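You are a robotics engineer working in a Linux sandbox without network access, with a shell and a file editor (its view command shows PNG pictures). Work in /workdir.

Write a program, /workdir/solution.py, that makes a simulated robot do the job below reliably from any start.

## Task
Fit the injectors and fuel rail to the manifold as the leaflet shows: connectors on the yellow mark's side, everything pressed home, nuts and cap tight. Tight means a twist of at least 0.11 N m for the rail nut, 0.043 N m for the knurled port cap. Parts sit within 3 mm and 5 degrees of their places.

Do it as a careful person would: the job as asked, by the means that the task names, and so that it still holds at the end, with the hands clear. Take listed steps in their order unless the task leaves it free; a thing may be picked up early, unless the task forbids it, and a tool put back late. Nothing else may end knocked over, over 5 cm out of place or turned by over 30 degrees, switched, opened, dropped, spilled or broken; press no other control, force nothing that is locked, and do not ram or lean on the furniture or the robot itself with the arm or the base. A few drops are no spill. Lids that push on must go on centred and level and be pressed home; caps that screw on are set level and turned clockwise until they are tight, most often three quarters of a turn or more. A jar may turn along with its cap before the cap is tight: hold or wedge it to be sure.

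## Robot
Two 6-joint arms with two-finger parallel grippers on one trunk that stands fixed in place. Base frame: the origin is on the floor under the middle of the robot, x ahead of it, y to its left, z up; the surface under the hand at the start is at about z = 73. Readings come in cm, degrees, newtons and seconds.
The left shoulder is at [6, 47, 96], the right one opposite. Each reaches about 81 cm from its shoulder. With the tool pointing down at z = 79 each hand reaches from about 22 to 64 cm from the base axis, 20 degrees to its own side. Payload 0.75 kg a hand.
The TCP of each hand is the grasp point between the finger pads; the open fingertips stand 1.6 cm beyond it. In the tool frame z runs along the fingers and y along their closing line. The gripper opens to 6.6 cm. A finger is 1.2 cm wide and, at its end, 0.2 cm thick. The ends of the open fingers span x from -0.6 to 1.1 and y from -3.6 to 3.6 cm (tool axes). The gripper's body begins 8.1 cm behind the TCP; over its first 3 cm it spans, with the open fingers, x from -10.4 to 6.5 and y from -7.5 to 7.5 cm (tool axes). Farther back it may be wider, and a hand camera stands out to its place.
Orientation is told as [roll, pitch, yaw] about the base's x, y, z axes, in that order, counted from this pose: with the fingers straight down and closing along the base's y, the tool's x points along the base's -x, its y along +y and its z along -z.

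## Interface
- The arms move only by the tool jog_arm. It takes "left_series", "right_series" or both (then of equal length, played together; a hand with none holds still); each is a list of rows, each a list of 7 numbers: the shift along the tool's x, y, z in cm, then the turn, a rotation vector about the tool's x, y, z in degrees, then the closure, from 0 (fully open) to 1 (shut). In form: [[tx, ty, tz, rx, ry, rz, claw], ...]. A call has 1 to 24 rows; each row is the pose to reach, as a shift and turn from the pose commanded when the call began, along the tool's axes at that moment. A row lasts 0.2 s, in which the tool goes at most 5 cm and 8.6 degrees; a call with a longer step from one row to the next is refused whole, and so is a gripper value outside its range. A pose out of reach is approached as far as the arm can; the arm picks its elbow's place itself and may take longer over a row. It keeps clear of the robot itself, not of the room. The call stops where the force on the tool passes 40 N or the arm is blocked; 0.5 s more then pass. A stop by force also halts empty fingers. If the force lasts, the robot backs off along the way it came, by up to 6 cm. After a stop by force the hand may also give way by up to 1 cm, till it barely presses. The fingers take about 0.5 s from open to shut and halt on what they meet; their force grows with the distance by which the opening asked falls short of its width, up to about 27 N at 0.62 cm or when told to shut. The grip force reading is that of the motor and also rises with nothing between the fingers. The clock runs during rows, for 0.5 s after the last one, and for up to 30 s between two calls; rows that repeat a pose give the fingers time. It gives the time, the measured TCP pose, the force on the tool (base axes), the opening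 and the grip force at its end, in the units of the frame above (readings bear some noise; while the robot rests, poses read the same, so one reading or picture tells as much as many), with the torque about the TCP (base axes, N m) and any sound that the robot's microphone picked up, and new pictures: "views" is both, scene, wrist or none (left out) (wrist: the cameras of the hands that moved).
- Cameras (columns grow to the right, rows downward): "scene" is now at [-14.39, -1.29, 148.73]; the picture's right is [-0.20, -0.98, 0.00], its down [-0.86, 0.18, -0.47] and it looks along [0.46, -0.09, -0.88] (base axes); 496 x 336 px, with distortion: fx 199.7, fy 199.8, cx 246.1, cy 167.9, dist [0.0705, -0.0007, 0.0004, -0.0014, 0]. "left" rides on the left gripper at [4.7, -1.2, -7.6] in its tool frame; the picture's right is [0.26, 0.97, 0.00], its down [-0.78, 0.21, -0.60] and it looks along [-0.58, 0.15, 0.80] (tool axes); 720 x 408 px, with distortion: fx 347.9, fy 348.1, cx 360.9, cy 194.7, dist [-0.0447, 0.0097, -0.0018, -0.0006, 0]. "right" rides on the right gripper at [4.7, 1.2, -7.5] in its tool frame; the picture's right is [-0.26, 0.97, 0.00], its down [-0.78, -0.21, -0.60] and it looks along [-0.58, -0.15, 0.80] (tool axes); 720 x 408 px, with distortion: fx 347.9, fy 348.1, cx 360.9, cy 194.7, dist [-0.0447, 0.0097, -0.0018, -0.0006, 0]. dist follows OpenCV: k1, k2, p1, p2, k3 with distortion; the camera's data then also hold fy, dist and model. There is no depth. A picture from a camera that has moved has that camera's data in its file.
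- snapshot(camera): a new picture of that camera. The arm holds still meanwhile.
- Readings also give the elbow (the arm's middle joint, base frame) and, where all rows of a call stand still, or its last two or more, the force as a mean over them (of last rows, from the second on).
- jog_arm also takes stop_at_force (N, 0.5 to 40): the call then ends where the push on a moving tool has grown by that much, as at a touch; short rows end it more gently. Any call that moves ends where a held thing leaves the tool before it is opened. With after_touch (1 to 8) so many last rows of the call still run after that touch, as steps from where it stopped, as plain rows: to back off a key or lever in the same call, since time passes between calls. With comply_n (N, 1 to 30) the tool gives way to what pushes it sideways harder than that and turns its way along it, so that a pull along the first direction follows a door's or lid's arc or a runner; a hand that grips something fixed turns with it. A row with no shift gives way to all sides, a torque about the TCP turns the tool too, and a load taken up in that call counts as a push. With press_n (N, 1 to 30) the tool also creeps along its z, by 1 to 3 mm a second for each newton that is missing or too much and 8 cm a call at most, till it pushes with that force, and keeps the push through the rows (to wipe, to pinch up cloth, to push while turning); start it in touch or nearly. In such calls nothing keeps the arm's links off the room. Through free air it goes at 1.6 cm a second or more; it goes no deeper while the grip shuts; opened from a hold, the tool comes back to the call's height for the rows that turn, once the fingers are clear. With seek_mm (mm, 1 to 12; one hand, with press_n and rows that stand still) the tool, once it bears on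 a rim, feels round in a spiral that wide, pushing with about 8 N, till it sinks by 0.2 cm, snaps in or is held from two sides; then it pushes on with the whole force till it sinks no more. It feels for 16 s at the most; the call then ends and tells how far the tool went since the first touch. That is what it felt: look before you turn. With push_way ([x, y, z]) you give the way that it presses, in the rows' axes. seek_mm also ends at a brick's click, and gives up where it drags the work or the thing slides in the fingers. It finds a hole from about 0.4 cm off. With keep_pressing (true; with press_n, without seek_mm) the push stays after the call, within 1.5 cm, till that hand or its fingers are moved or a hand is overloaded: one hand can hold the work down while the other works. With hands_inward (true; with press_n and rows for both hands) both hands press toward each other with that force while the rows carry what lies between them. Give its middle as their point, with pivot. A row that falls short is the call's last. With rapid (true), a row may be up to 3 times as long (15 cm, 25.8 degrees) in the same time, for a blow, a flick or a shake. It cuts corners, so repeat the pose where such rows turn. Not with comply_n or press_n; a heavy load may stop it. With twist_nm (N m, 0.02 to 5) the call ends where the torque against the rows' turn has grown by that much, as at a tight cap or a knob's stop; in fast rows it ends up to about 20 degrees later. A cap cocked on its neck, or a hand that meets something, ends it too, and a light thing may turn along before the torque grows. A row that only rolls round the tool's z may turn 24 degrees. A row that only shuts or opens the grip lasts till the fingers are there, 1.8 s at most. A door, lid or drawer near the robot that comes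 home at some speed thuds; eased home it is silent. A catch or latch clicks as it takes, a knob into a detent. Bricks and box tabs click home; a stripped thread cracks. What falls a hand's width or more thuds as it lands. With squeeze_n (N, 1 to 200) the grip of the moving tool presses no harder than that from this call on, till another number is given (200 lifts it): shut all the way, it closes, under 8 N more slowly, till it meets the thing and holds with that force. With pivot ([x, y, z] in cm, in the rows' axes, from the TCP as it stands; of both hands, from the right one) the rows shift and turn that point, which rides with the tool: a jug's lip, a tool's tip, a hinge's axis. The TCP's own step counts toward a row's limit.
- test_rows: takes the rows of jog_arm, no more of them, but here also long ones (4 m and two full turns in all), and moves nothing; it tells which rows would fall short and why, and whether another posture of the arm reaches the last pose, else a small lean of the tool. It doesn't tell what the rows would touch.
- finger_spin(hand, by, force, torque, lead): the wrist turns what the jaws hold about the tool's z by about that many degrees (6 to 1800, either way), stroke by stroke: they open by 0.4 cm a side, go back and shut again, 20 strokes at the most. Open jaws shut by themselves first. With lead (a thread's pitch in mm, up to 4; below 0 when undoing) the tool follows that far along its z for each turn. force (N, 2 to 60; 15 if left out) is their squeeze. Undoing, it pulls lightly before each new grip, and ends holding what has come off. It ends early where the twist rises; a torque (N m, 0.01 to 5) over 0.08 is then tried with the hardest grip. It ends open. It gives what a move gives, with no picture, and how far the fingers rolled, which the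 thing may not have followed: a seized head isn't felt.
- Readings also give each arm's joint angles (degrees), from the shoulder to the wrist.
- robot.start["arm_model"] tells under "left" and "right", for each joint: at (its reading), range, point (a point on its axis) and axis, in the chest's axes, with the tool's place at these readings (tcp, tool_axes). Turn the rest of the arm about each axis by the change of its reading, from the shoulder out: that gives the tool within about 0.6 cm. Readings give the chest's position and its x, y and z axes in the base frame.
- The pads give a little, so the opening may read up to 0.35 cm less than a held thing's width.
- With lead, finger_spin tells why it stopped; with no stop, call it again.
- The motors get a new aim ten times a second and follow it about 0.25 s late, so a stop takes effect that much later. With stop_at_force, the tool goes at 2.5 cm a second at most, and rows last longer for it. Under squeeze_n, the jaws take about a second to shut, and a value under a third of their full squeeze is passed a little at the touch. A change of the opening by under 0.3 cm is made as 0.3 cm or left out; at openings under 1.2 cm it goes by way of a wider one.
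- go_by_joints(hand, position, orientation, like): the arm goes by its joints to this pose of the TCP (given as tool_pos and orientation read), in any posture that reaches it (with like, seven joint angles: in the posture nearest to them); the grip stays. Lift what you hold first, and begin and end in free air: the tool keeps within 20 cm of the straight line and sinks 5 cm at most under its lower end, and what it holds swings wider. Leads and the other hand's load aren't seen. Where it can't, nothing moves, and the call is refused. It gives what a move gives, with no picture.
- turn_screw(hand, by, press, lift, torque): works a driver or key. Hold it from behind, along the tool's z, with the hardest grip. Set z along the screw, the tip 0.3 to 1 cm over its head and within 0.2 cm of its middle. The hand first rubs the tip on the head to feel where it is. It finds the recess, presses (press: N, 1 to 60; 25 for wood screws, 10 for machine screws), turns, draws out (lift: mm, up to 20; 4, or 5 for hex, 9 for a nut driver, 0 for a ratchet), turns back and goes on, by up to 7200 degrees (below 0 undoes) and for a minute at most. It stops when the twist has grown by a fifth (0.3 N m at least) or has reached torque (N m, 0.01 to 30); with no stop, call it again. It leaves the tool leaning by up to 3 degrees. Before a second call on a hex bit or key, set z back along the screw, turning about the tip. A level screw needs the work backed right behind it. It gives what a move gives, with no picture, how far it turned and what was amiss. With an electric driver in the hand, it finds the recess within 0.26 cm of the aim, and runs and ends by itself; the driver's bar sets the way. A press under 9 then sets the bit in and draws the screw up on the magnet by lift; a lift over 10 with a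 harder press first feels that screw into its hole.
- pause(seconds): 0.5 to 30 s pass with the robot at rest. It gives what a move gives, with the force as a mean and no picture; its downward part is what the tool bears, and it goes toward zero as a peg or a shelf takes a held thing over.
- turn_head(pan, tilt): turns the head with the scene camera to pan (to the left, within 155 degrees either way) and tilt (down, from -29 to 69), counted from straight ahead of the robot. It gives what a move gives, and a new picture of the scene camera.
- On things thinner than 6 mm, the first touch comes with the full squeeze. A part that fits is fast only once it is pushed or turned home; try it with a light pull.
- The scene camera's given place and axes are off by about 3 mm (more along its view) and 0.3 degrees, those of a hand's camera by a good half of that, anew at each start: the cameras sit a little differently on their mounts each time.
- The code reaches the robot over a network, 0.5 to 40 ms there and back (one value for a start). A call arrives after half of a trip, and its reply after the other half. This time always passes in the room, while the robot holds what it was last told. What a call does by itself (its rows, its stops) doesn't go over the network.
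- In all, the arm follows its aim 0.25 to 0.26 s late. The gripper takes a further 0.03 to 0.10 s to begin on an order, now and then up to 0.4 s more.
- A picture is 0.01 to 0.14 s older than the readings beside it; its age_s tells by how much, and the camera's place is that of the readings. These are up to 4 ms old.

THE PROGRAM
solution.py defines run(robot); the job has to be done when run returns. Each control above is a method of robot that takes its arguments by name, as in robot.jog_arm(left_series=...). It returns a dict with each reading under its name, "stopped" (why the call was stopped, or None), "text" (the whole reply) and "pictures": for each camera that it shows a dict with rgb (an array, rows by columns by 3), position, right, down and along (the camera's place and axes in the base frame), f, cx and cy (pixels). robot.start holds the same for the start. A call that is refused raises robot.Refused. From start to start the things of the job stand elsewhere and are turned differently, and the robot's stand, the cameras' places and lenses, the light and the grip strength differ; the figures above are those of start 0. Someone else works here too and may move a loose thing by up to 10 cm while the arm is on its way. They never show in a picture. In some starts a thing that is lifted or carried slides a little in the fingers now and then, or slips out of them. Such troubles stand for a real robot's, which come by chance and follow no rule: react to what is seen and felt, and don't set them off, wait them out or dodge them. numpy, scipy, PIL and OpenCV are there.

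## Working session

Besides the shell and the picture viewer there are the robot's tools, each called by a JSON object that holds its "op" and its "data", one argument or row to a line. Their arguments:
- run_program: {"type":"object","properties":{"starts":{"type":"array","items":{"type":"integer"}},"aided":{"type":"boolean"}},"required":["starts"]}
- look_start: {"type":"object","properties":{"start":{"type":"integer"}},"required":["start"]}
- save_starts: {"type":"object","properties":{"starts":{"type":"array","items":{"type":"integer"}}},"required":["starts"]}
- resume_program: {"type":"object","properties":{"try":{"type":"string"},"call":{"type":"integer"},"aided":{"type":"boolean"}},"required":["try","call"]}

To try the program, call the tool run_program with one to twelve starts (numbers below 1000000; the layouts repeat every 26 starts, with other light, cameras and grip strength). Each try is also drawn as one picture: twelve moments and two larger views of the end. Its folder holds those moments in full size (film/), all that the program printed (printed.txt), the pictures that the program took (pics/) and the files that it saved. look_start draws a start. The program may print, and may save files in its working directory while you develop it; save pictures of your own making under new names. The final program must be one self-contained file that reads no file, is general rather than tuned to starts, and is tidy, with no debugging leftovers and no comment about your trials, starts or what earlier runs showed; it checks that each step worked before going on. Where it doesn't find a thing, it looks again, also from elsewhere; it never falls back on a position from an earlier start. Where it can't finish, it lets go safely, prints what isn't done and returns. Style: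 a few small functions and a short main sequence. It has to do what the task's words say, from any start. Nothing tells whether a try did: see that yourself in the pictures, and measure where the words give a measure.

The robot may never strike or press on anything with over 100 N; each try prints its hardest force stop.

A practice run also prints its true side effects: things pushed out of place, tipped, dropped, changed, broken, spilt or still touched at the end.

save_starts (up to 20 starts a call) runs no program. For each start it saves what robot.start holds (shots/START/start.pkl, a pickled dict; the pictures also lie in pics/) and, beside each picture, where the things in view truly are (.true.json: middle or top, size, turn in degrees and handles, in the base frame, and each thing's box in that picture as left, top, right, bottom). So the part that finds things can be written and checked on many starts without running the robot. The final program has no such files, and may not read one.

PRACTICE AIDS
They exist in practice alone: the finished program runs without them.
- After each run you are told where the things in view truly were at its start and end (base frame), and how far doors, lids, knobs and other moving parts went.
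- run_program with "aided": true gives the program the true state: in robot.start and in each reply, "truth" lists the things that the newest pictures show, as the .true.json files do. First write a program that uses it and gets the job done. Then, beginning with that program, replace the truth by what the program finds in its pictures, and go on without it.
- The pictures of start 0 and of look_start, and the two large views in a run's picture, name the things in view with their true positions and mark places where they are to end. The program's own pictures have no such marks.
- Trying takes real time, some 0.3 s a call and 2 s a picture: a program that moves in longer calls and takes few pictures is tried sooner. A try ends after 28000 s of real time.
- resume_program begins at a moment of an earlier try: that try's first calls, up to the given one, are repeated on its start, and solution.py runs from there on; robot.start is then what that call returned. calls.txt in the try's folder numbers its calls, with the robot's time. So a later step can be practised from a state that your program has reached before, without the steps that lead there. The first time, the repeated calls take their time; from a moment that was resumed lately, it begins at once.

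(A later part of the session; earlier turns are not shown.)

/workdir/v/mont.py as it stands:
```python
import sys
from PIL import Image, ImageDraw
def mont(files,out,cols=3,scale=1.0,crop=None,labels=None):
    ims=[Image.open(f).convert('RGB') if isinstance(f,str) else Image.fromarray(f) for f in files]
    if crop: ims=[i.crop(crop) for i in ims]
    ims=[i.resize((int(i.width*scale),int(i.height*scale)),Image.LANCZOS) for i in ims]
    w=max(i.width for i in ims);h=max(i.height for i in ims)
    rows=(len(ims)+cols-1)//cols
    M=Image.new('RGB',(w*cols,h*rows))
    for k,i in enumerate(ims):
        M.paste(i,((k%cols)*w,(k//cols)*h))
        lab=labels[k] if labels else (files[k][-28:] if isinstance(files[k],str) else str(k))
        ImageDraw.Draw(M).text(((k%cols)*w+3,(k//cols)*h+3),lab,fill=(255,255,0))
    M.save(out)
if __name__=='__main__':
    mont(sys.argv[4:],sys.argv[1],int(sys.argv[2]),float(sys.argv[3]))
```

```bash
cd /workdir; cat > v/lay.py <<'E'
import json,pickle,numpy as np,cv2
ims=[]
for s in range(26):
    T={}
    th=[]
    for c in ['scene','left','right']:
        for t in json.load(open(f'shots/{s}/pics/000_{c}.true.json'))['things']:
            k=(t['name'],tuple(t['centre']))
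            if k not in T: T[k]=t
    d=pickle.load(open(f'shots/{s}/start.pkl','rb'))
    print('==',s,d['left_tool_pos'],d['right_tool_pos'],d['head pan, tilt'], d['pictures']['scene']['rgb'].shape, d['pictures']['scene']['f'],d['pictures']['left']['rgb'].shape,d['pictures']['left']['f'])
    by={}
    for t in T.values(): by.setdefault(t['name'],[]).append(t)
    for n,l in by.items():
        print('  ',n,[(*t['centre'],t['yaw'],t['tilt']) for t in l])
E
python3 v/lay.py
```

```text
== 0 [31.04, 16.88, 106.26] [34.14, -8.82, 103.38] [-11.5, 61.9] (336, 496, 3) 199.7 (408, 720, 3) 347.9
   orange injector seal [(60.0, 28.0, 73.5, 131.0, 0), (43.3, 33.1, 73.5, -151.0, 0), (33.9, 38.0, 73.5, 87.0, 0), (36.5, 25.8, 73.5, 62.0, 0)]
   rail spacer [(39.1, 0.3, 74.2, 111.0, 0), (54.2, -47.1, 74.2, -170.0, 0)]
   red fuel rail [(31.6, -6.9, 75.3, -91.0, 0)]
   tested injector [(55.3, 13.2, 74.1, 17.0, 98), (33.8, 16.5, 73.9, 26.0, 90), (67.5, 31.4, 73.9, 122.0, 90), (62.7, 41.2, 73.9, -62.0, 90)]
   rail nut [(60.4, -26.1, 73.5, -149.0, 0), (49.3, -28.5, 73.5, 35.0, 0)]
   pressure regulator [(48.0, 16.7, 75.0, 168.0, 107)]
   knurled port cap [(39.8, -15.3, 73.8, 169.0, 0)]
   drilled board [(53.0, 27.5, 74.2, -90.0, 0)]
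== 1 [35.59, 21.81, 104.95] [35.01, -3.92, 102.17] [3.6, 53.8] (336, 496, 3) 222.7 (408, 720, 3) 347.9
   orange injector seal [(37.0, 18.9, 73.5, -4.0, 0), (62.6, 33.9, 73.5, 52.0, 0), (43.2, 47.0, 73.5, 120.0, 0)]
   rail spacer [(50.8, -35.3, 74.2, -143.0, 0), (31.6, -24.3, 74.2, 178.0, 0)]
   red fuel rail [(35.0, -1.1, 75.3, 92.0, 0)]
   tested injector [(39.2, 35.0, 73.9, -4.0, 90), (62.7, 8.9, 73.9, 54.0, 90), (68.9, 29.7, 73.9, -175.0, 90), (62.7, 20.3, 73.9, 89.0, 90)]
   rail nut [(45.5, -24.8, 73.5, 132.0, 0), (47.7, -30.7, 73.5, 147.0, 0)]
   pressure regulator [(45.2, 45.5, 75.1, 127.0, 90)]
   knurled port cap [(45.9, -18.5, 73.8, 14.0, 0)]
   drilled board [(53.0, 32.5, 74.2, -90.0, 0)]
== 2 [32.82, 12.97, 100.05] [32.98, -12.45, 103.85] [3.5, 53.3] (336, 496, 3) 230.4 (408, 720, 3) 347.9
   orange injector seal [(31.0, 11.5, 73.5, -48.0, 0), (62.4, 20.4, 73.5, -122.0, 0), (72.8, 34.6, 73.5, -98.0, 0), (43.1, 20.9, 73.5, 72.0, 0)]
   rail spacer [(66.7, -27.3, 74.2, 27.0, 0), (45.1, -35.8, 74.2, -26.0, 0)]
   red fuel rail [(38.4, -13.0, 75.3, -68.0, 0)]
   tested injector [(36.2, 18.1, 73.9, -110.0, 90), (43.4, 28.6, 73.9, 34.0, 90), (62.1, 12.7, 73.9, 85.0, 90), (40.5, 42.7, 73.9, -175.0, 90)]
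   rail nut [(61.3, -29.3, 73.5, 34.0, 0), (33.4, -38.8, 73.5, 131.0, 0)]
   pressure regulator [(62.1, -5.2, 75.1, -178.0, 90)]
   knurled port cap [(38.5, -36.1, 73.8, 151.0, 0)]
   drilled board [(53.0, 27.5, 74.2, -90.0, 0)]
== 3 [33.65, 10.67, 100.02] [28.89, -20.4, 111.13] [1.9, 49.1] (336, 496, 3) 211.3 (408, 720, 3) 347.9
   orange injector seal [(31.4, 4.4, 73.5, -171.0, 0), (34.4, -4.7, 73.5, -1.0, 0), (28.8, 28.5, 73.5, -100.0, 0), (28.2, 12.1, 73.5, 79.0, 0)]
   rail spacer [(33.8, -47.4, 74.2, -21.0, 0), (51.0, -40.5, 74.2, -138.0, 0)]
   red fuel rail [(26.7, -15.4, 75.3, -95.0, 0)]
   tested injector [(42.1, 24.1, 73.9, 134.0, 90), (64.5, 33.3, 73.9, -85.0, 90), (55.7, -13.2, 73.9, -7.0, 92), (53.4, 38.7, 73.9, -54.0, 90)]
   rail nut [(37.8, -37.7, 73.5, 157.0, 0), (34.7, -12.4, 73.5, 120.0, 0)]
   pressure regulator [(56.5, -24.5, 75.1, 79.0, 90)]
   knurled port cap [(27.7, -44.8, 73.8, -61.0, 0)]
   drilled board [(48.0, 17.5, 74.2, -90.0, 0)]
== 4 [42.25, 37.08, 105.16] [35.08, -3.22, 99.93] [10.2, 54.0] (336, 496, 3) 224.4 (408, 720, 3) 347.9
   orange injector seal [(28.3, 37.3, 73.5, -31.0, 0), (56.1, 33.5, 73.5, -63.0, 0), (36.9, 37.3, 73.5, 31.0, 0)]
   rail spacer [(23.8, -17.1, 74.2, -42.0, 0), (28.4, -35.4, 74.2, 46.0, 0)]
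   red fuel rail [(30.4, 5.1, 75.3, 75.0, 0)]
   tested injector [(40.3, 43.8, 73.9, -76.0, 90), (55.0, 42.9, 73.9, 160.0, 90), (36.4, 27.4, 73.9, -145.0, 90), (47.6, 9.9, 74.7, 88.0, 61)]
   rail nut [(41.2, -41.3, 73.5, -67.0, 0), (28.4, -27.8, 73.5, -111.0, 0)]
   pressure regulator [(43.4, 16.9, 75.1, 113.0, 90)]
   knurled port cap [(34.6, -36.7, 73.8, -164.0, 0)]
   drilled board [(48.8, 26.5, 74.2, -89.0, 0)]
   leaflet [(72.8, -17.7, 86.3, -85.0, 0)]
== 5 [31.1, 16.82, 108.23] [27.78, -7.6, 107.14] [5.2, 46.4] (336, 496, 3) 182.6 (408, 720, 3) 347.9
   orange injector seal [(42.4, 23.6, 73.5, 44.0, 0), (71.9, 30.9, 73.5, 177.0, 0), (54.3, 40.6, 73.5, 4.0, 0), (51.3, 34.4, 73.5, 105.0, 0)]
   rail spacer [(53.7, -25.3, 74.2, 88.0, 0), (72.1, -22.0, 74.2, 13.0, 0)]
   red fuel rail [(43.2, -17.9, 75.3, -97.0, 0)]
   tested injector [(46.3, 16.7, 73.9, -165.0, 90), (45.8, 30.7, 73.9, 163.0, 90), (56.6, 28.7, 73.9, -129.0, 90), (44.3, 40.1, 73.9, -48.0, 90)]
   rail nut [(62.7, -23.1, 73.5, -167.0, 0)]
   pressure regulator [(67.9, 18.3, 75.1, 0.0, 90)]
   knurled port cap [(67.8, -24.2, 73.8, -154.0, 0)]
== 6 [26.9, 10.46, 107.62] [31.1, -16.71, 109.12] [-1.2, 52.7] (336, 496, 3) 231.3 (408, 720, 3) 347.9
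   orange injector seal [(39.3, 13.4, 73.5, -103.0, 0), (61.6, 37.4, 73.5, -31.0, 0), (32.3, 21.4, 73.5, 105.0, 0), (36.2, 20.2, 73.5, 68.0, 0)]
   rail spacer [(49.1, -33.7, 74.2, 15.0, 0), (48.3, -37.9, 74.2, -171.0, 0)]
   red fuel rail [(34.8, -9.0, 75.3, -72.0, 0)]
   tested injector [(44.1, 40.8, 73.9, 94.0, 90), (69.1, 18.1, 73.9, 107.0, 90), (35.1, 29.8, 73.9, 43.0, 90), (30.9, 15.0, 73.9, 150.0, 90)]
   rail nut [(38.8, -35.5, 73.5, 61.0, 0), (31.7, -42.5, 73.5, -134.0, 0)]
   pressure regulator [(38.2, 23.6, 75.1, -131.0, 90)]
   knurled port cap [(54.2, -19.5, 73.8, 89.0, 0)]
   drilled board [(48.0, 22.5, 74.2, -90.0, 0)]
== 7 [34.76, 5.44, 99.92] [34.78, -23.13, 105.1] [-3.2, 56.1] (336, 496, 3) 237.4 (408, 720, 3) 347.9
   orange injector seal [(32.2, -0.8, 73.5, 95.0, 0), (56.5, 9.9, 73.5, 120.0, 0), (37.9, 21.0, 73.5, 0.0, 0), (32.6, 37.6, 73.5, 151.0, 0)]
   rail spacer [(55.1, -13.7, 74.2, 51.0, 0), (49.9, -30.9, 74.2, -145.0, 0)]
   red fuel rail [(30.5, -23.6, 75.3, -96.0, 0)]
   tested injector [(43.5, 36.0, 73.9, -62.0, 90), (62.9, 27.7, 73.9, -55.0, 90), (30.1, 10.9, 73.9, 115.0, 90), (29.3, 25.3, 73.9, -39.0, 90)]
   rail nut [(41.4, -50.2, 73.5, -33.0, 0)]
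   pressure regulator [(37.1, 33.3, 75.1, -100.0, 90)]
   knurled port cap [(40.2, -28.9, 73.8, 23.0, 0)]
   drilled board [(48.0, 22.5, 74.2, -90.0, 0)]
== 8 [35.08, 2.97, 99.9] [32.18, -26.64, 112.28] [-4.5, 54.6] (336, 496, 3) 189.5 (408, 720, 3) 347.9
   orange injector seal [(34.2, 14.3, 73.5, 27.0, 0), (45.6, 23.0, 73.5, 158.0, 0), (58.7, 10.6, 73.5, 68.0, 0)]
   rail spacer [(32.8, -37.1, 74.2, 31.0, 0), (31.1, -49.4, 74.2, -16.0, 0)]
   red fuel rail [(27.1, -8.7, 75.3, 78.0, 0)]
   tested injector [(63.6, -6.8, 73.9, -26.0, 90), (39.0, -1.2, 73.9, 91.0, 90), (58.3, -17.3, 73.9, -18.0, 90), (55.7, -2.2, 73.9, 146.0, 90)]
   rail nut [(27.6, -35.3, 73.5, 8.0, 0)]
   pressure regulator [(53.2, 15.4, 75.1, 71.0, 78)]
   knurled port cap [(38.0, -56.2, 73.8, 83.0, 0)]
   drilled board [(48.0, 7.5, 74.2, -90.0, 0)]
== 9 [26.93, 10.5, 106.63] [26.38, -11.64, 108.24] [4.2, 47.5] (336, 496, 3) 239.9 (408, 720, 3) 347.9
   orange injector seal [(51.6, 14.1, 73.5, 138.0, 0), (52.0, 19.0, 73.5, -12.0, 0), (42.4, 11.5, 73.5, 117.0, 0), (56.7, 14.3, 73.5, 55.0, 0)]
   rail spacer [(48.4, -14.8, 74.2, -157.0, 0), (48.3, -44.2, 74.2, -6.0, 0)]
   red fuel rail [(42.4, -10.8, 75.3, -90.0, 0)]
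   tested injector [(53.6, 8.1, 73.9, 71.0, 90), (74.3, 27.3, 73.9, 146.0, 90), (50.5, 25.2, 73.9, 83.0, 90), (69.8, 36.1, 73.9, 162.0, 90)]
   rail nut [(41.5, -38.3, 73.5, 122.0, 0), (62.1, -37.4, 73.5, -53.0, 0)]
   pressure regulator [(50.0, 37.6, 75.1, 168.0, 90)]
   knurled port cap [(57.2, -27.9, 73.8, -130.0, 0)]
== 10 [37.33, 24.91, 107.53] [27.47, -8.83, 105.61] [-5.7, 42.2] (336, 496, 3) 209.2 (408, 720, 3) 347.9
   orange injector seal [(46.2, 27.3, 73.5, -69.0, 0), (35.3, 22.6, 73.5, -51.0, 0), (31.0, 20.3, 73.5, 54.0, 0), (45.6, 20.7, 73.5, 100.0, 0)]
   rail spacer [(62.0, -21.4, 74.2, 111.0, 0), (54.2, -44.7, 74.2, -123.0, 0)]
   red fuel rail [(39.1, -2.4, 75.3, -97.0, 0)]
   tested injector [(66.0, 30.5, 73.9, -34.0, 90), (35.7, 39.2, 73.9, 61.0, 90), (57.6, 43.7, 73.9, 6.0, 90), (61.3, 12.3, 73.9, -20.0, 90)]
   rail nut [(34.3, -22.5, 73.5, 2.0, 0)]
   pressure regulator [(45.2, 40.0, 75.1, 36.0, 90)]
   knurled port cap [(30.9, -16.8, 73.8, -121.0, 0)]
   drilled board [(53.0, 27.5, 74.2, -90.0, 0)]
== 11 [27.98, 6.88, 106.73] [29.61, -19.31, 111.6] [-11.4, 56.1] (336, 496, 3) 241.8 (408, 720, 3) 347.9
   orange injector seal [(36.2, 33.1, 73.5, 17.0, 0), (23.1, -2.9, 73.5, -111.0, 0), (57.1, 7.6, 73.5, -48.0, 0), (57.2, -11.9, 73.5, 14.0, 0)]
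   rail spacer [(46.9, -40.5, 74.2, 128.0, 0), (63.1, -46.1, 74.2, 18.0, 0)]
   red fuel rail [(29.8, -14.1, 75.3, -90.0, 0)]
   tested injector [(37.1, 15.4, 73.9, -115.0, 90), (54.8, 17.3, 73.9, 74.0, 90), (27.7, 10.8, 73.9, 127.0, 90), (55.1, 1.4, 74.1, 93.0, 90)]
   rail nut [(23.6, -21.4, 73.5, 77.0, 0), (31.8, -36.0, 73.5, 79.0, 0)]
   pressure regulator [(30.8, 8.1, 75.0, -18.0, 107)]
   knurled port cap [(57.7, -35.8, 73.8, 52.0, 0)]
   drilled board [(48.0, 17.5, 74.2, -90.0, 0)]
== 12 [34.96, 4.21, 99.92] [35.84, -34.2, 112.61] [-12.1, 49.4] (336, 496, 3) 216.1 (408, 720, 3) 347.9
   orange injector seal [(26.8, -2.9, 73.5, 178.0, 0), (31.5, 16.6, 73.5, -177.0, 0), (66.0, 21.4, 73.5, -75.0, 0), (35.9, 17.0, 73.5, -18.0, 0)]
   rail spacer [(32.7, -58.4, 74.2, 179.0, 0), (38.7, -46.5, 74.2, -66.0, 0)]
   red fuel rail [(29.6, -33.6, 75.3, -101.0, 0)]
   tested injector [(26.2, 4.2, 73.9, 3.0, 90), (42.5, 6.1, 73.9, -171.0, 90), (32.1, -7.8, 73.9, -31.0, 90), (53.7, -5.2, 73.9, -129.0, 90)]
   rail nut [(43.2, -42.9, 73.5, -159.0, 0), (57.9, -25.5, 73.5, 84.0, 0)]
   pressure regulator [(50.2, 22.9, 75.1, -180.0, 90)]
   knurled port cap [(49.8, -56.2, 73.8, -130.0, 0)]
   drilled board [(48.0, 7.5, 74.2, -90.0, 0)]
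== 13 [32.85, 12.8, 102.44] [26.01, -12.63, 107.17] [-4.5, 61.3] (336, 496, 3) 185.2 (408, 720, 3) 347.9
   orange injector seal [(55.3, 19.0, 73.5, 106.0, 0), (27.4, 0.0, 73.5, 120.0, 0), (54.1, 1.4, 73.5, 72.0, 0), (29.7, 6.2, 73.5, -22.0, 0)]
   rail spacer [(35.9, -22.2, 74.2, -13.0, 0), (30.0, -49.9, 74.2, 80.0, 0)]
   red fuel rail [(29.8, -24.1, 75.3, -90.0, 0)]
   tested injector [(41.2, 9.2, 74.1, -64.0, 72), (46.4, -8.3, 74.5, 94.0, 90), (55.0, 26.2, 73.9, 90.0, 90), (37.5, 12.1, 73.8, 78.0, 90)]
   rail nut [(23.6, -32.8, 73.5, 21.0, 0)]
   pressure regulator [(37.1, -1.3, 75.1, 126.0, 90)]
   knurled port cap [(35.3, -49.8, 73.8, -116.0, 0)]
   drilled board [(48.0, 7.5, 74.2, -90.0, 0)]
== 14 [30.28, 18.32, 107.7] [34.66, -6.08, 99.94] [-5.3, 51.1] (336, 496, 3) 211.1 (408, 720, 3) 347.9
   orange injector seal [(41.0, 34.2, 73.5, 58.0, 0), (39.9, 47.3, 73.5, -18.0, 0), (28.3, 20.5, 73.5, -124.0, 0), (39.9, 30.1, 73.5, -161.0, 0)]
   rail spacer [(51.3, -31.4, 74.2, -86.0, 0), (38.1, -19.2, 74.2, 10.0, 0)]
   red fuel rail [(30.1, -11.9, 75.3, 90.0, 0)]
   tested injector [(63.8, 48.3, 73.9, 145.0, 90), (35.7, 10.8, 73.9, 161.0, 90), (55.8, 27.6, 73.9, 172.0, 90), (34.3, 40.8, 73.9, 55.0, 90)]
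   rail nut [(59.4, 8.6, 73.5, 114.0, 0), (42.7, -29.3, 73.5, -44.0, 0)]
   pressure regulator [(57.4, 22.6, 75.1, 114.0, 90)]
   drilled board [(48.0, 37.5, 74.2, -90.0, 0)]
   leaflet [(73.6, -4.8, 86.3, -94.0, 0)]
== 15 [35.21, 29.85, 102.81] [28.77, -2.16, 105.45] [7.1, 43.2] (336, 496, 3) 210.6 (408, 720, 3) 347.9
   orange injector seal [(55.2, 22.9, 73.5, 60.0, 0), (57.7, 49.2, 73.5, 24.0, 0), (44.2, 16.8, 73.5, -160.0, 0), (54.7, 38.7, 73.5, 71.0, 0)]
   rail spacer [(46.8, -35.7, 74.2, -43.0, 0)]
   red fuel rail [(43.7, -3.1, 75.3, -92.0, 0)]
   tested injector [(45.0, 42.6, 73.9, 100.0, 90), (53.2, 31.8, 73.9, -85.0, 90), (65.5, 50.3, 73.9, 130.0, 90), (48.3, 23.3, 73.9, -115.0, 90)]
   rail nut [(37.0, -22.1, 73.5, -41.0, 0)]
   pressure regulator [(70.0, 27.3, 75.1, -147.0, 90)]
   knurled port cap [(52.2, -11.9, 73.8, 146.0, 0)]
   drilled board [(63.0, 32.5, 74.2, -90.0, 0)]
== 16 [30.44, 18.07, 107.96] [34.76, -5.82, 100.01] [-11.9, 52.5] (336, 496, 3) 185.9 (408, 720, 3) 347.9
   orange injector seal [(35.3, 25.8, 73.5, 10.0, 0), (41.4, 14.6, 73.5, -172.0, 0), (36.5, 8.6, 73.5, -34.0, 0), (35.2, 15.3, 73.5, -38.0, 0)]
   rail spacer [(24.0, -10.9, 74.2, 121.0, 0), (31.9, -27.7, 74.2, 24.0, 0)]
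   red fuel rail [(29.7, -4.1, 75.3, -90.0, 0)]
   tested injector [(35.4, 34.2, 73.9, -103.0, 90), (28.7, 18.8, 73.9, 153.0, 90), (71.1, 29.9, 73.9, 132.0, 90), (26.4, 29.6, 73.9, 61.0, 90)]
   rail nut [(35.5, -0.2, 73.5, 156.0, 0)]
   pressure regulator [(39.8, 17.0, 75.0, 162.0, 107)]
   knurled port cap [(42.8, -24.9, 73.8, 28.0, 0)]
   drilled board [(48.0, 27.5, 74.2, -90.0, 0)]
   leaflet [(72.4, -14.1, 86.3, -79.0, 0)]
== 17 [32.78, 25.99, 106.68] [34.89, -4.89, 99.96] [12.4, 52.7] (336, 496, 3) 243.0 (408, 720, 3) 347.9
   orange injector seal [(53.6, 12.5, 73.5, -17.0, 0), (24.9, 50.3, 73.5, 141.0, 0), (32.4, 23.7, 73.5, 93.0, 0), (37.0, 44.5, 73.5, -155.0, 0)]
   rail spacer [(55.0, -11.7, 74.2, -96.0, 0), (40.2, -24.7, 74.2, 26.0, 0)]
   red fuel rail [(23.5, -3.8, 75.3, 87.0, 0)]
   tested injector [(57.4, 27.2, 73.9, -103.0, 90), (48.8, 51.8, 73.9, 123.0, 90), (28.5, 33.7, 73.9, 62.0, 90), (32.5, -3.1, 74.2, 162.0, 90)]
   rail nut [(42.4, -33.7, 73.5, -7.0, 0), (35.1, -37.6, 73.5, -28.0, 0)]
   pressure regulator [(35.6, 23.1, 75.1, 4.0, 90)]
   knurled port cap [(39.7, -18.1, 73.8, 140.0, 0)]
   drilled board [(43.0, 32.5, 74.2, -90.0, 0)]
== 18 [30.99, 17.05, 110.04] [33.62, -10.44, 104.57] [1.1, 49.2] (336, 496, 3) 254.4 (408, 720, 3) 347.9
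   orange injector seal [(38.9, 15.6, 73.5, -135.0, 0), (46.1, 23.9, 73.5, -44.0, 0), (44.6, 30.4, 73.5, -112.0, 0), (40.8, 3.6, 73.5, -154.0, 0)]
   rail spacer [(38.4, 8.7, 74.2, -156.0, 0), (42.5, -20.5, 74.2, -100.0, 0)]
   red fuel rail [(34.3, -12.4, 75.3, -89.0, 0)]
   tested injector [(33.9, 33.4, 73.9, 158.0, 90), (31.2, 12.1, 73.9, 9.0, 90), (31.3, 22.9, 73.9, 178.0, 90), (55.9, 18.0, 74.1, 82.0, 99)]
   rail nut [(53.5, -26.5, 73.5, 79.0, 0)]
   pressure regulator [(46.0, 36.5, 75.1, -150.0, 90)]
   knurled port cap [(60.2, -4.3, 73.8, -179.0, 0)]
   drilled board [(53.0, 32.5, 74.2, -90.0, 0)]
== 19 [35.61, 21.77, 102.44] [33.28, -11.56, 102.15] [6.3, 60.4] (336, 496, 3) 200.3 (408, 720, 3) 347.9
   orange injector seal [(64.5, 29.3, 73.5, -123.0, 0), (41.1, -0.6, 73.5, 76.0, 0), (36.5, 34.2, 73.5, 65.0, 0)]
   rail spacer [(30.1, -34.7, 74.2, 170.0, 0), (47.0, -36.4, 74.2, -56.0, 0)]
   red fuel rail [(33.0, -14.9, 75.3, -97.0, 0)]
   tested injector [(68.9, 20.2, 73.9, -163.0, 90), (39.8, 19.8, 73.9, -3.0, 90), (60.6, 14.2, 73.9, -44.0, 90), (44.5, 28.3, 73.9, 88.0, 90)]
   rail nut [(57.1, -32.8, 73.5, -37.0, 0), (61.3, -15.7, 73.5, 19.0, 0)]
   pressure regulator [(51.5, 39.1, 75.1, -28.0, 90)]
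   knurled port cap [(41.4, -25.9, 73.8, 22.0, 0)]
   drilled board [(53.0, 22.5, 74.2, -90.0, 0)]
== 20 [34.53, 6.93, 99.94] [34.08, -24.14, 105.83] [-18.0, 63.1] (336, 496, 3) 191.2 (408, 720, 3) 347.9
   orange injector seal [(32.7, 8.1, 73.5, -135.0, 0), (34.2, 12.7, 73.5, -101.0, 0), (38.8, 25.3, 73.5, -170.0, 0)]
   rail spacer [(49.7, -33.5, 74.2, 107.0, 0), (35.6, -7.8, 74.2, 26.0, 0)]
   red fuel rail [(26.9, -21.0, 75.3, -95.0, 0)]
   tested injector [(59.3, 11.7, 73.9, -153.0, 90), (54.5, 21.7, 73.9, 70.0, 90), (55.5, -20.5, 73.9, 148.0, 90), (55.5, 2.6, 73.9, -12.0, 90)]
   rail nut [(41.8, -41.4, 73.5, -77.0, 0), (41.6, -47.7, 73.5, -113.0, 0)]
   pressure regulator [(30.3, 30.4, 75.1, 4.0, 90)]
   knurled port cap [(35.9, -40.6, 73.8, 113.0, 0)]
   drilled board [(48.0, 17.5, 74.2, -90.0, 0)]
== 21 [29.45, 19.7, 110.14] [34.16, -8.57, 103.75] [12.8, 58.7] (336, 496, 3) 196.6 (408, 720, 3) 347.9
   orange injector seal [(43.7, 27.1, 73.5, 104.0, 0), (63.6, 24.7, 73.5, 154.0, 0), (59.4, 16.9, 73.5, 107.0, 0), (45.9, 21.9, 73.5, -152.0, 0)]
   rail spacer [(64.0, -16.5, 74.2, -43.0, 0), (35.6, -16.3, 74.2, -108.0, 0)]
   red fuel rail [(35.5, 3.9, 75.3, 84.0, 0)]
   tested injector [(39.4, 34.2, 73.9, -38.0, 90), (65.0, 31.3, 73.9, -103.0, 90), (61.2, 40.1, 73.9, -144.0, 90), (47.3, 9.0, 73.9, 101.0, 86)]
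   rail nut [(70.4, -29.4, 73.5, -37.0, 0), (44.0, -36.8, 73.5, 103.0, 0)]
   pressure regulator [(59.4, 11.0, 75.1, 81.0, 90)]
   drilled board [(53.0, 22.5, 74.2, -90.0, 0)]
== 22 [33.1, 12.14, 103.22] [32.32, -14.11, 104.71] [-6.6, 50.4] (336, 496, 3) 246.9 (408, 720, 3) 347.9
   orange injector seal [(33.5, 18.5, 73.5, -29.0, 0), (63.7, 31.0, 73.5, 113.0, 0), (36.6, 24.0, 73.5, -154.0, 0), (63.0, 18.0, 73.5, -165.0, 0)]
   rail spacer [(30.9, -27.3, 74.2, -131.0, 0), (41.6, -30.3, 74.2, 55.0, 0)]
   red fuel rail [(29.5, -4.1, 75.3, -89.0, 0)]
   tested injector [(52.2, 30.0, 77.1, -119.0, 7), (58.5, 43.5, 73.9, 40.0, 90), (35.5, 3.3, 73.9, -38.0, 90), (29.1, 34.3, 73.9, 111.0, 90)]
   rail nut [(52.3, -28.1, 73.5, -103.0, 0), (53.0, -24.3, 73.5, -97.0, 0)]
   pressure regulator [(43.5, 14.9, 75.1, -172.0, 90)]
   knurled port cap [(58.6, -18.0, 73.8, -172.0, 0)]
   drilled board [(49.6, 28.2, 74.2, -92.0, 0)]
== 23 [34.57, 30.28, 108.6] [34.9, -4.37, 102.22] [0.5, 54.1] (336, 496, 3) 187.2 (408, 720, 3) 347.9
   orange injector seal [(42.4, 33.8, 73.5, -174.0, 0), (71.8, 35.6, 73.5, -56.0, 0), (74.5, 28.6, 73.5, 56.0, 0), (32.1, 26.1, 73.5, 115.0, 0)]
   rail spacer [(29.6, 6.4, 74.2, 47.0, 0), (41.6, -28.4, 74.2, 97.0, 0)]
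   red fuel rail [(40.4, 3.3, 75.3, -96.0, 0)]
   tested injector [(47.5, 34.9, 73.9, -15.0, 90), (34.7, 43.3, 73.9, 0.0, 90), (47.5, 28.8, 73.9, 171.0, 90), (53.2, 52.1, 73.9, -129.0, 90)]
   rail nut [(31.8, -22.1, 73.5, 0.0, 0), (39.2, -24.1, 73.5, -65.0, 0)]
   pressure regulator [(38.6, 30.4, 75.1, -131.0, 90)]
   drilled board [(53.0, 32.5, 74.2, -90.0, 0)]
== 24 [27.37, 9.28, 106.95] [29.58, -19.35, 108.67] [-0.9, 54.0] (336, 496, 3) 208.9 (408, 720, 3) 347.9
   orange injector seal [(54.6, 24.1, 73.5, 166.0, 0), (57.5, -19.2, 73.5, 97.0, 0), (25.3, -28.0, 73.5, 135.0, 0), (42.7, -5.1, 73.5, 79.0, 0)]
   rail spacer [(30.4, -48.1, 74.2, -50.0, 0), (43.1, -45.1, 74.2, -78.0, 0)]
   red fuel rail [(38.1, -24.9, 75.3, -95.0, 0)]
   tested injector [(36.9, 6.1, 73.9, -22.0, 90), (37.6, 18.3, 73.9, -35.0, 90), (29.2, 16.8, 73.9, -27.0, 90), (61.8, -4.8, 73.9, 29.0, 90)]
   rail nut [(37.1, -47.1, 73.5, -46.0, 0), (56.7, -25.9, 73.5, -158.0, 0)]
   pressure regulator [(38.5, -3.4, 75.1, 101.0, 90)]
   knurled port cap [(45.9, -59.2, 73.8, -177.0, 0)]
   drilled board [(48.0, 7.5, 74.2, -90.0, 0)]
== 25 [33.77, 10.17, 103.94] [30.24, -18.36, 111.81] [3.9, 44.7] (336, 496, 3) 233.5 (408, 720, 3) 347.9
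   orange injector seal [(36.3, 12.3, 73.5, -123.0, 0), (51.3, 15.5, 73.5, -29.0, 0), (51.3, 35.4, 73.5, 90.0, 0), (44.7, -8.0, 73.5, -129.0, 0)]
   rail spacer [(70.6, -29.4, 74.2, -72.0, 0), (35.8, -20.4, 74.2, -43.0, 0)]
   red fuel rail [(44.0, -33.1, 75.3, -87.0, 0)]
   tested injector [(45.5, 16.7, 73.9, -29.0, 90), (65.0, 26.5, 73.9, -133.0, 90), (67.3, 37.3, 73.9, 88.0, 90), (42.9, 35.7, 73.9, -45.0, 90)]
   rail nut [(66.4, -30.2, 73.5, 70.0, 0), (36.5, -27.6, 73.5, 18.0, 0)]
   pressure regulator [(43.2, 15.5, 75.1, 37.0, 78)]
   knurled port cap [(50.8, -36.7, 73.8, 19.0, 0)]
   drilled board [(58.0, 22.5, 74.2, -90.0, 0)]
```

```bash
cd /workdir; mkdir -p dev; cat > dev/base0.py <<'E'
import numpy as np, cv2, pickle, json
from scipy.spatial.transform import Rotation as Rot
R0=np.diag([-1.0,1.0,-1.0])
def rot(rpy): return Rot.from_euler('xyz',rpy,degrees=True).as_matrix()@R0
def rpy(R): return Rot.from_matrix(R@R0).as_euler('xyz',degrees=True)
class Arm:
    def __init__(s,robot,side):
        s.r=robot;s.side=side;s.claw=0.0
        s.read(robot.start); s.cp=s.p.copy(); s.cR=s.R.copy()
    def read(s,rep):
        s.rep=rep
        s.p=np.array(rep[s.side+'_tool_pos'],float); s.R=rot(rep[s.side+'_orientation'])
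        s.F=np.array(rep[s.side+'_contact_force'],float); s.w=rep[s.side+'_grip_width']; s.q=rep[s.side+'_joint angles']
    def move(s,p,R=None,claw=None,step=4.0,astep=8.0,hold=0,**kw):
        R=s.cR if R is None else R
        p=np.array(p,float)
        claw=s.claw if claw is None else claw
        while True:
            d=s.cR.T@(p-s.cp); rv=Rot.from_matrix(s.cR.T@R).as_rotvec(degrees=True)
            n=max(1,int(np.ceil(max(np.linalg.norm(d)/step,np.linalg.norm(rv)/astep))))
            m=min(n,24-hold)
            rows=[[*map(float,d*k/n),*map(float,rv*k/n),claw] for k in range(1,m+1)]
            if m==n: rows+=[rows[-1]]*hold
            rep=s.r.jog_arm(**{s.side+'_series':rows},**kw)
            s.cp=s.cp+s.cR@d*m/n; s.cR=s.cR@Rot.from_rotvec(rv*m/n,degrees=True).as_matrix()
            s.claw=claw
            s.read(rep)
            if m==n or rep['stopped']: return rep
E
cat dev/base0.py > solution.py; cat >> solution.py <<'E'
def run(robot):
    L=Arm(robot,'left');Rr=Arm(robot,'right')
    L.move([30,35,105],rot([0,0,0]))
    log=[]
    def shot(a,p,o):
        rep=a.move(p,rot(o),views='wrist'); print(p,o,'->',a.p,rpy(a.R).round(1),a.q,rep['stopped']); log.append(rep); return rep
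    rep=shot(Rr,[52,-10,100],[0,-15,0]); print(rep['text']); print(rep.keys())
    shot(Rr,[56,-10,100],[0,-25,0])
    shot(Rr,[58,0,96],[0,-20,0])
    shot(Rr,[58,-10,96],[0,-20,0])
    shot(Rr,[58,-20,96],[0,-20,0])
    shot(Rr,[58,-20,88],[0,-20,0])
    shot(Rr,[58,-10,88],[0,-20,0])
    shot(Rr,[58,0,88],[0,-20,0])
    shot(Rr,[48,0,90],[0,0,0])
    shot(Rr,[48,-10,90],[0,0,0])
    shot(Rr,[45,-10,88],[0,0,0])
    shot(Rr,[28,-15,88],[0,0,0])
    shot(Rr,[28,0,88],[0,0,0])
    rep=robot.turn_head(pan=0,tilt=45); print(rep['text'])
    print(robot.test_rows(right_series=[[-30,0,0,0,0,0,0],[-50,0,0,0,0,0,0]])['text'])
    pickle.dump(log,open('log.pkl','wb'))
E
```

```text
(no output)
```

{"op": "run_program", "data": {
  "starts": [0],
  "aided": true
}}

```text
start 0: the program ran to its end; ended at 18 s after 16 calls; force stops 0; side effects: none; picture: runs/004_start0/film.png
truly, at the start (base frame, cm): orange injector seal middle [60.0, 28.0, 73.5], turned 131.0 degrees; orange injector seal middle [43.3, 33.1, 73.5], turned -151.0 degrees; orange injector seal middle [33.9, 38.0, 73.5], turned 87.0 degrees; orange injector seal middle [36.5, 25.8, 73.5], turned 62.0 degrees; rail spacer middle [39.1, 0.3, 74.2], turned 111.0 degrees; rail spacer middle [54.2, -47.1, 74.2], turned -170.0 degrees; red fuel rail middle [31.6, -6.9, 75.3], turned -91.0 degrees; tested injector middle [55.3, 13.2, 74.1], turned 17.0 degrees; tested injector middle [33.8, 16.5, 73.9], turned 26.0 degrees; tested injector middle [67.5, 31.4, 73.9], turned 122.0 degrees; tested injector middle [62.7, 41.2, 73.9], turned -62.0 degrees; rail nut middle [60.4, -26.1, 73.5], turned -149.0 degrees; rail nut middle [49.3, -28.5, 73.5], turned 35.0 degrees; pressure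 regulator middle [48.0, 16.7, 75.0], turned 168.0 degrees; knurled port cap middle [39.8, -15.3, 73.8], turned 169.0 degrees; drilled board middle [53.0, 27.5, 74.2], turned -90.0 degrees
truly, at the end (base frame, cm): orange injector seal middle [60.0, 28.0, 73.5], turned 131.0 degrees; orange injector seal middle [43.3, 33.1, 73.5], turned -151.0 degrees; orange injector seal middle [33.9, 38.0, 73.5], turned 87.0 degrees; orange injector seal middle [36.5, 25.8, 73.5], turned 62.0 degrees; rail spacer middle [39.1, 0.3, 74.2], turned 111.0 degrees; red fuel rail middle [31.6, -6.9, 75.3], turned -91.0 degrees; tested injector middle [55.3, 13.2, 74.1], turned 17.0 degrees; tested injector middle [33.8, 16.5, 73.9], turned 26.0 degrees; tested injector middle [67.5, 31.4, 73.9], turned 122.0 degrees; tested injector middle [62.7, 41.2, 73.9], turned -62.0 degrees; rail nut middle [60.4, -26.1, 73.5], turned -149.0 degrees; rail nut middle [49.3, -28.5, 73.5], turned 35.0 degrees; pressure regulator middle [48.0, 16.7, 75.0], turned 168.0 degrees; knurled port cap middle [39.8, -15.3, 73.8], turned 169.0 degrees; drilled board middle [53.0, 27.5, 74.2], turned -90.0 degrees
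contact_force', 'right_wrist_torque', 'right_grip_width', 'right_grip_force', 'right_joint angles', 'right_elbow', "right joints allow a turn about the tool's z of", 'chest position', 'chest axes', 'head pan, tilt', 'truth', 'pictures'])
[56, -10, 100] [0, -25, 0] -> [ 55.78  -9.94 100.12] [  0.6 -24.5  -0.1] [41.6, 47.9, 0.0, 29.3, -15.6, 83.8, 40.6] None
[58, 0, 96] [0, -20, 0] -> [56.11 -9.1  99.72] [  0.3 -24.3  -0.1] [42.0, 55.3, 0.0, 15.7, -15.7, 90.2, 39.3] None
[58, -10, 96] [0, -20, 0] -> [ 56.2  -19.22  98.29] [ -0.5 -23.3   0. ] [33.5, 31.5, 0.0, 62.0, -14.1, 67.7, 36.8] None
[58, -20, 96] [0, -20, 0] -> [ 56.15 -29.28  98.47] [ -0.1 -23.2  -0.2] [22.8, 21.0, 0.0, 78.7, -10.3, 59.2, 26.6] None
[58, -20, 88] [0, -20, 0] -> [ 56.61 -29.    92.11] [  0.8 -24.5  -0.2] [22.8, 24.4, 0.0, 86.2, -11.7, 47.0, 29.1] None
[58, -10, 88] [0, -20, 0] -> [ 56.21 -18.93  91.78] [  0.7 -24.3   0.1] [33.5, 33.3, 0.0, 71.8, -15.3, 55.0, 39.9] None
[58, 0, 88] [0, -20, 0] -> [56.31 -9.   91.82] [  0.4 -24.2   0.3] [41.9, 49.3, 0.0, 42.7, -16.5, 70.0, 44.7] None
[48, 0, 90] [0, 0, 0] -> [46.56 -8.86 91.65] [-0.7 -4.2  0.3] [44.4, 43.2, 0.0, 51.0, -3.4, 83.3, 44.4] None
[48, -10, 90] [0, 0, 0] -> [ 46.61 -19.15  92.13] [-0.5 -3.5 -0.1] [35.4, 28.0, 0.0, 76.7, -2.5, 72.8, 36.1] None
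[45, -10, 88] [0, 0, 0] -> [ 43.64 -19.02  89.96] [-0.2 -3.3  0.4] [37.6, 24.9, 0.0, 86.2, -2.4, 66.4, 38.0] None
[28, -15, 88] [0, 0, 0] -> [ 26.87 -23.98  89.11] [ 0.  -4.1  0.2] [49.8, -1.0, 0.0, 125.6, -3.9, 52.8, 51.8] None
[28, 0, 88] [0, 0, 0] -> [26.97 -9.39 89.42] [ 0.4 -4.7  0.3] [62.7, 18.7, 0.0, 97.4, -4.5, 61.5, 64.4] None
clock: 17.9
left_tool_pos: [29.99, 34.87, 104.97]
left_orientation: [-0.1, 0.5, 0.1]
left_contact_force: [8.2, -4.6, 4.9]
left_wrist_torque: [0.2, 0.23, 0.0]
left_grip_width: 6.6
left_grip_force: 0.2
left_joint angles: [26.6, -16.8, 0.0, 109.6, 0.3, 87.6, 26.6]
left_elbow: [3.4, 48.29, 126.4]
right_tool_pos: [27.03, -9.27, 89.44]
right_orientation: [0.3, -4.7, 0.2]
right_contact_force: [-4.0, -8.5, -0.1]
right_wrist_torque: [0.38, -0.05, -0.02]
right_grip_width: 6.6
right_grip_force: 0.0
right_joint angles: [62.7, 18.8, 0.0, 97.1, -4.5, 61.7, 64.5]
right_elbow: [13.01, -33.39, 122.49]
chest position: [0.0, 0.01, 96.0]
chest axes: [[1.0, 0.0, 0.0], [0.0, 1.0, 0.0], [0.0, 0.0, 1.0]]
head pan, tilt: [-0.1, 45.0]
right hand would fall short: row 1, 2 (row 1: the arm is stretched; short by 4.8 cm and 0.0 degrees; no clear posture reaches the last pose from here)
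```

```bash
cd /workdir; ls runs/004_start0 runs/004_start0/pics runs/004_start0/film; cat runs/004_start0/calls.txt | cut -c1-200; head -40 runs/004_start0/printed.txt; python3 v/mont.py v/a.png 3 0.9 runs/004_start0/pics/*right.png
```

```text
runs/004_start0:
calls.txt
film
film.png
log.pkl
pics
printed.txt
solution.py

runs/004_start0/film:
00_0s.png
01_0s.png
02_6s.png
03_6s.png
04_6s.png
05_12s.png
06_12s.png
07_18s.png
08_18s.png
09_18s.png
10_18s.png
11_18s.png

runs/004_start0/pics:
000_left.json
000_left.png
000_right.json
000_right.png
000_scene.json
000_scene.png
002_right.json
002_right.png
003_right.json
003_right.png
004_right.json
004_right.png
005_right.json
005_right.png
007_right.json
007_right.png
008_right.json
008_right.png
009_right.json
009_right.png
010_right.json
010_right.png
011_right.json
011_right.png
013_right.json
013_right.png
014_right.json
014_right.png
015_right.json
015_right.png
016_right.json
016_right.png
017_scene.json
017_scene.png
1 1.6 s jog_arm
2 3.1 s jog_arm
3 4.1 s jog_arm
4 4.9 s jog_arm
5 6.2 s jog_arm
6 7.4 s jog_arm
7 8.3 s jog_arm
8 9.5 s jog_arm
9 10.7 s jog_arm
10 11.8 s jog_arm
11 13.0 s jog_arm
12 13.7 s jog_arm
13 15.3 s jog_arm
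14 16.6 s jog_arm
15 17.9 s turn_head
16 17.9 s test_rows
[52, -10, 100] [0, -15, 0] -> [ 51.99 -10.18 100.07] [  0.6 -14.5  -0.5] [41.8, 46.4, 0.0, 29.9, -9.3, 92.4, 40.9] None
clock: 3.1
left_tool_pos: [29.99, 34.86, 104.97]
left_orientation: [-0.1, 0.5, 0.1]
left_contact_force: [8.7, -5.4, 3.8]
left_wrist_torque: [0.25, 0.24, 0.02]
left_grip_width: 6.6
left_grip_force: 0.0
left_joint angles: [26.6, -16.7, 0.0, 109.6, 0.3, 87.6, 26.6]
left_elbow: [3.4, 48.29, 126.4]
right_tool_pos: [51.99, -10.18, 100.07]
right_orientation: [0.6, -14.5, -0.5]
right_contact_force: [-16.6, -14.6, -6.9]
right_wrist_torque: [0.3, -0.18, 0.08]
right_grip_width: 6.6
right_grip_force: 0.0
right_joint angles: [41.8, 46.4, 0.0, 29.9, -9.3, 92.4, 40.9]
right_elbow: [25.31, -29.8, 112.38]
right joints allow a turn about the tool's z of: [130.0, -210.0]
chest position: [0.0, 0.01, 96.0]
chest axes: [[1.0, 0.0, 0.0], [0.0, 1.0, 0.0], [0.0, 0.0, 1.0]]
head pan, tilt: [-11.5, 61.9]
dict_keys(['stopped', 'text', 'clock', 'left_tool_pos', 'left_orientation', 'left_contact_force', 'left_wrist_torque', 'left_grip_width', 'left_grip_force', 'left_joint angles', 'left_elbow', 'right_tool_pos', 'right_orientation', 'right_contact_force', 'right_wrist_torque', 'right_grip_width', 'right_grip_force', 'right_joint angles', 'right_elbow', "right joints allow a turn about the tool's z of", 'chest position', 'chest axes', 'head pan, tilt', 'truth', 'pictures'])
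[56, -10, 100] [0, -25, 0] -> [ 55.78  -9.94 100.12] [  0.6 -24.5  -0.1] [41.6, 47.9, 0.0, 29.3, -15.6, 83.8, 40.6] None
[58, 0, 96] [0, -20, 0] -> [56.11 -9.1  99.72] [  0.3 -24.3  -0.1] [42.0, 55.3, 0.0, 15.7, -15.7, 90.2, 39.3] None
[58, -10, 96] [0, -20, 0] -> [ 56.2  -19.22  98.29] [ -0.5 -23.3   0. ] [33.5, 31.5, 0.0, 62.0, -14.1, 67.7, 36.8] None
[58, -20, 96] [0, -20, 0] -> [ 56.15 -29.28  98.47] [ -0.1 -23.2  -0.2] [22.8, 21.0, 0.0, 78.7, -10.3, 59.2, 26.6] None
[58, -20, 88] [0, -20, 0] -> [ 56.61 -29.    92.11] [  0.8 -24.5  -0.2] [22.8, 24.4, 0.0, 86.2, -11.7, 47.0, 29.1] None
[58, -10, 88] [0, -20, 0] -> [ 56.21 -18.93  91.78] [  0.7 -24.3   0.1] [33.5, 33.3, 0.0, 71.8, -15.3, 55.0, 39.9] None
[58, 0, 88] [0, -20, 0] -> [56.31 -9.   91.82] [  0.4 -24.2   0.3] [41.9, 49.3, 0.0, 42.7, -16.5, 70.0, 44.7] None
[48, 0, 90] [0, 0, 0] -> [46.56 -8.86 91.65] [-0.7 -4.2  0.3] [44.4, 43.2, 0.0, 51.0, -3.4, 83.3, 44.4] None
[48, -10, 90] [0, 0, 0] -> [ 46.61 -19.15  92.13] [-0.5 -3.5 -0.1] [35.4, 28.0, 0.0, 76.7, -2.5, 72.8, 36.1] None
[45, -10, 88] [0, 0, 0] -> [ 43.64 -19.02  89.96] [-0.2 -3.3  0.4] [37.6, 24.9, 0.0, 86.2, -2.4, 66.4, 38.0] None
[28, -15, 88] [0, 0, 0] -> [ 26.87 -23.98  89.11] [ 0.  -4.1  0.2] [49.8, -1.0, 0.0, 125.6, -3.9, 52.8, 51.8] None
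[28, 0, 88] [0, 0, 0] -> [26.97 -9.39 89.42] [ 0.4 -4.7  0.3] [62.7, 18.7, 0.0, 97.4, -4.5, 61.5, 64.4] None
clock: 17.9
left_tool_pos: [29.99, 34.87, 104.97]
left_orientation: [-0.1, 0.5, 0.1]
left_contact_force: [8.2, -4.6, 4.9]
left_wrist_torque: [0.2, 0.23, 0.0]
```

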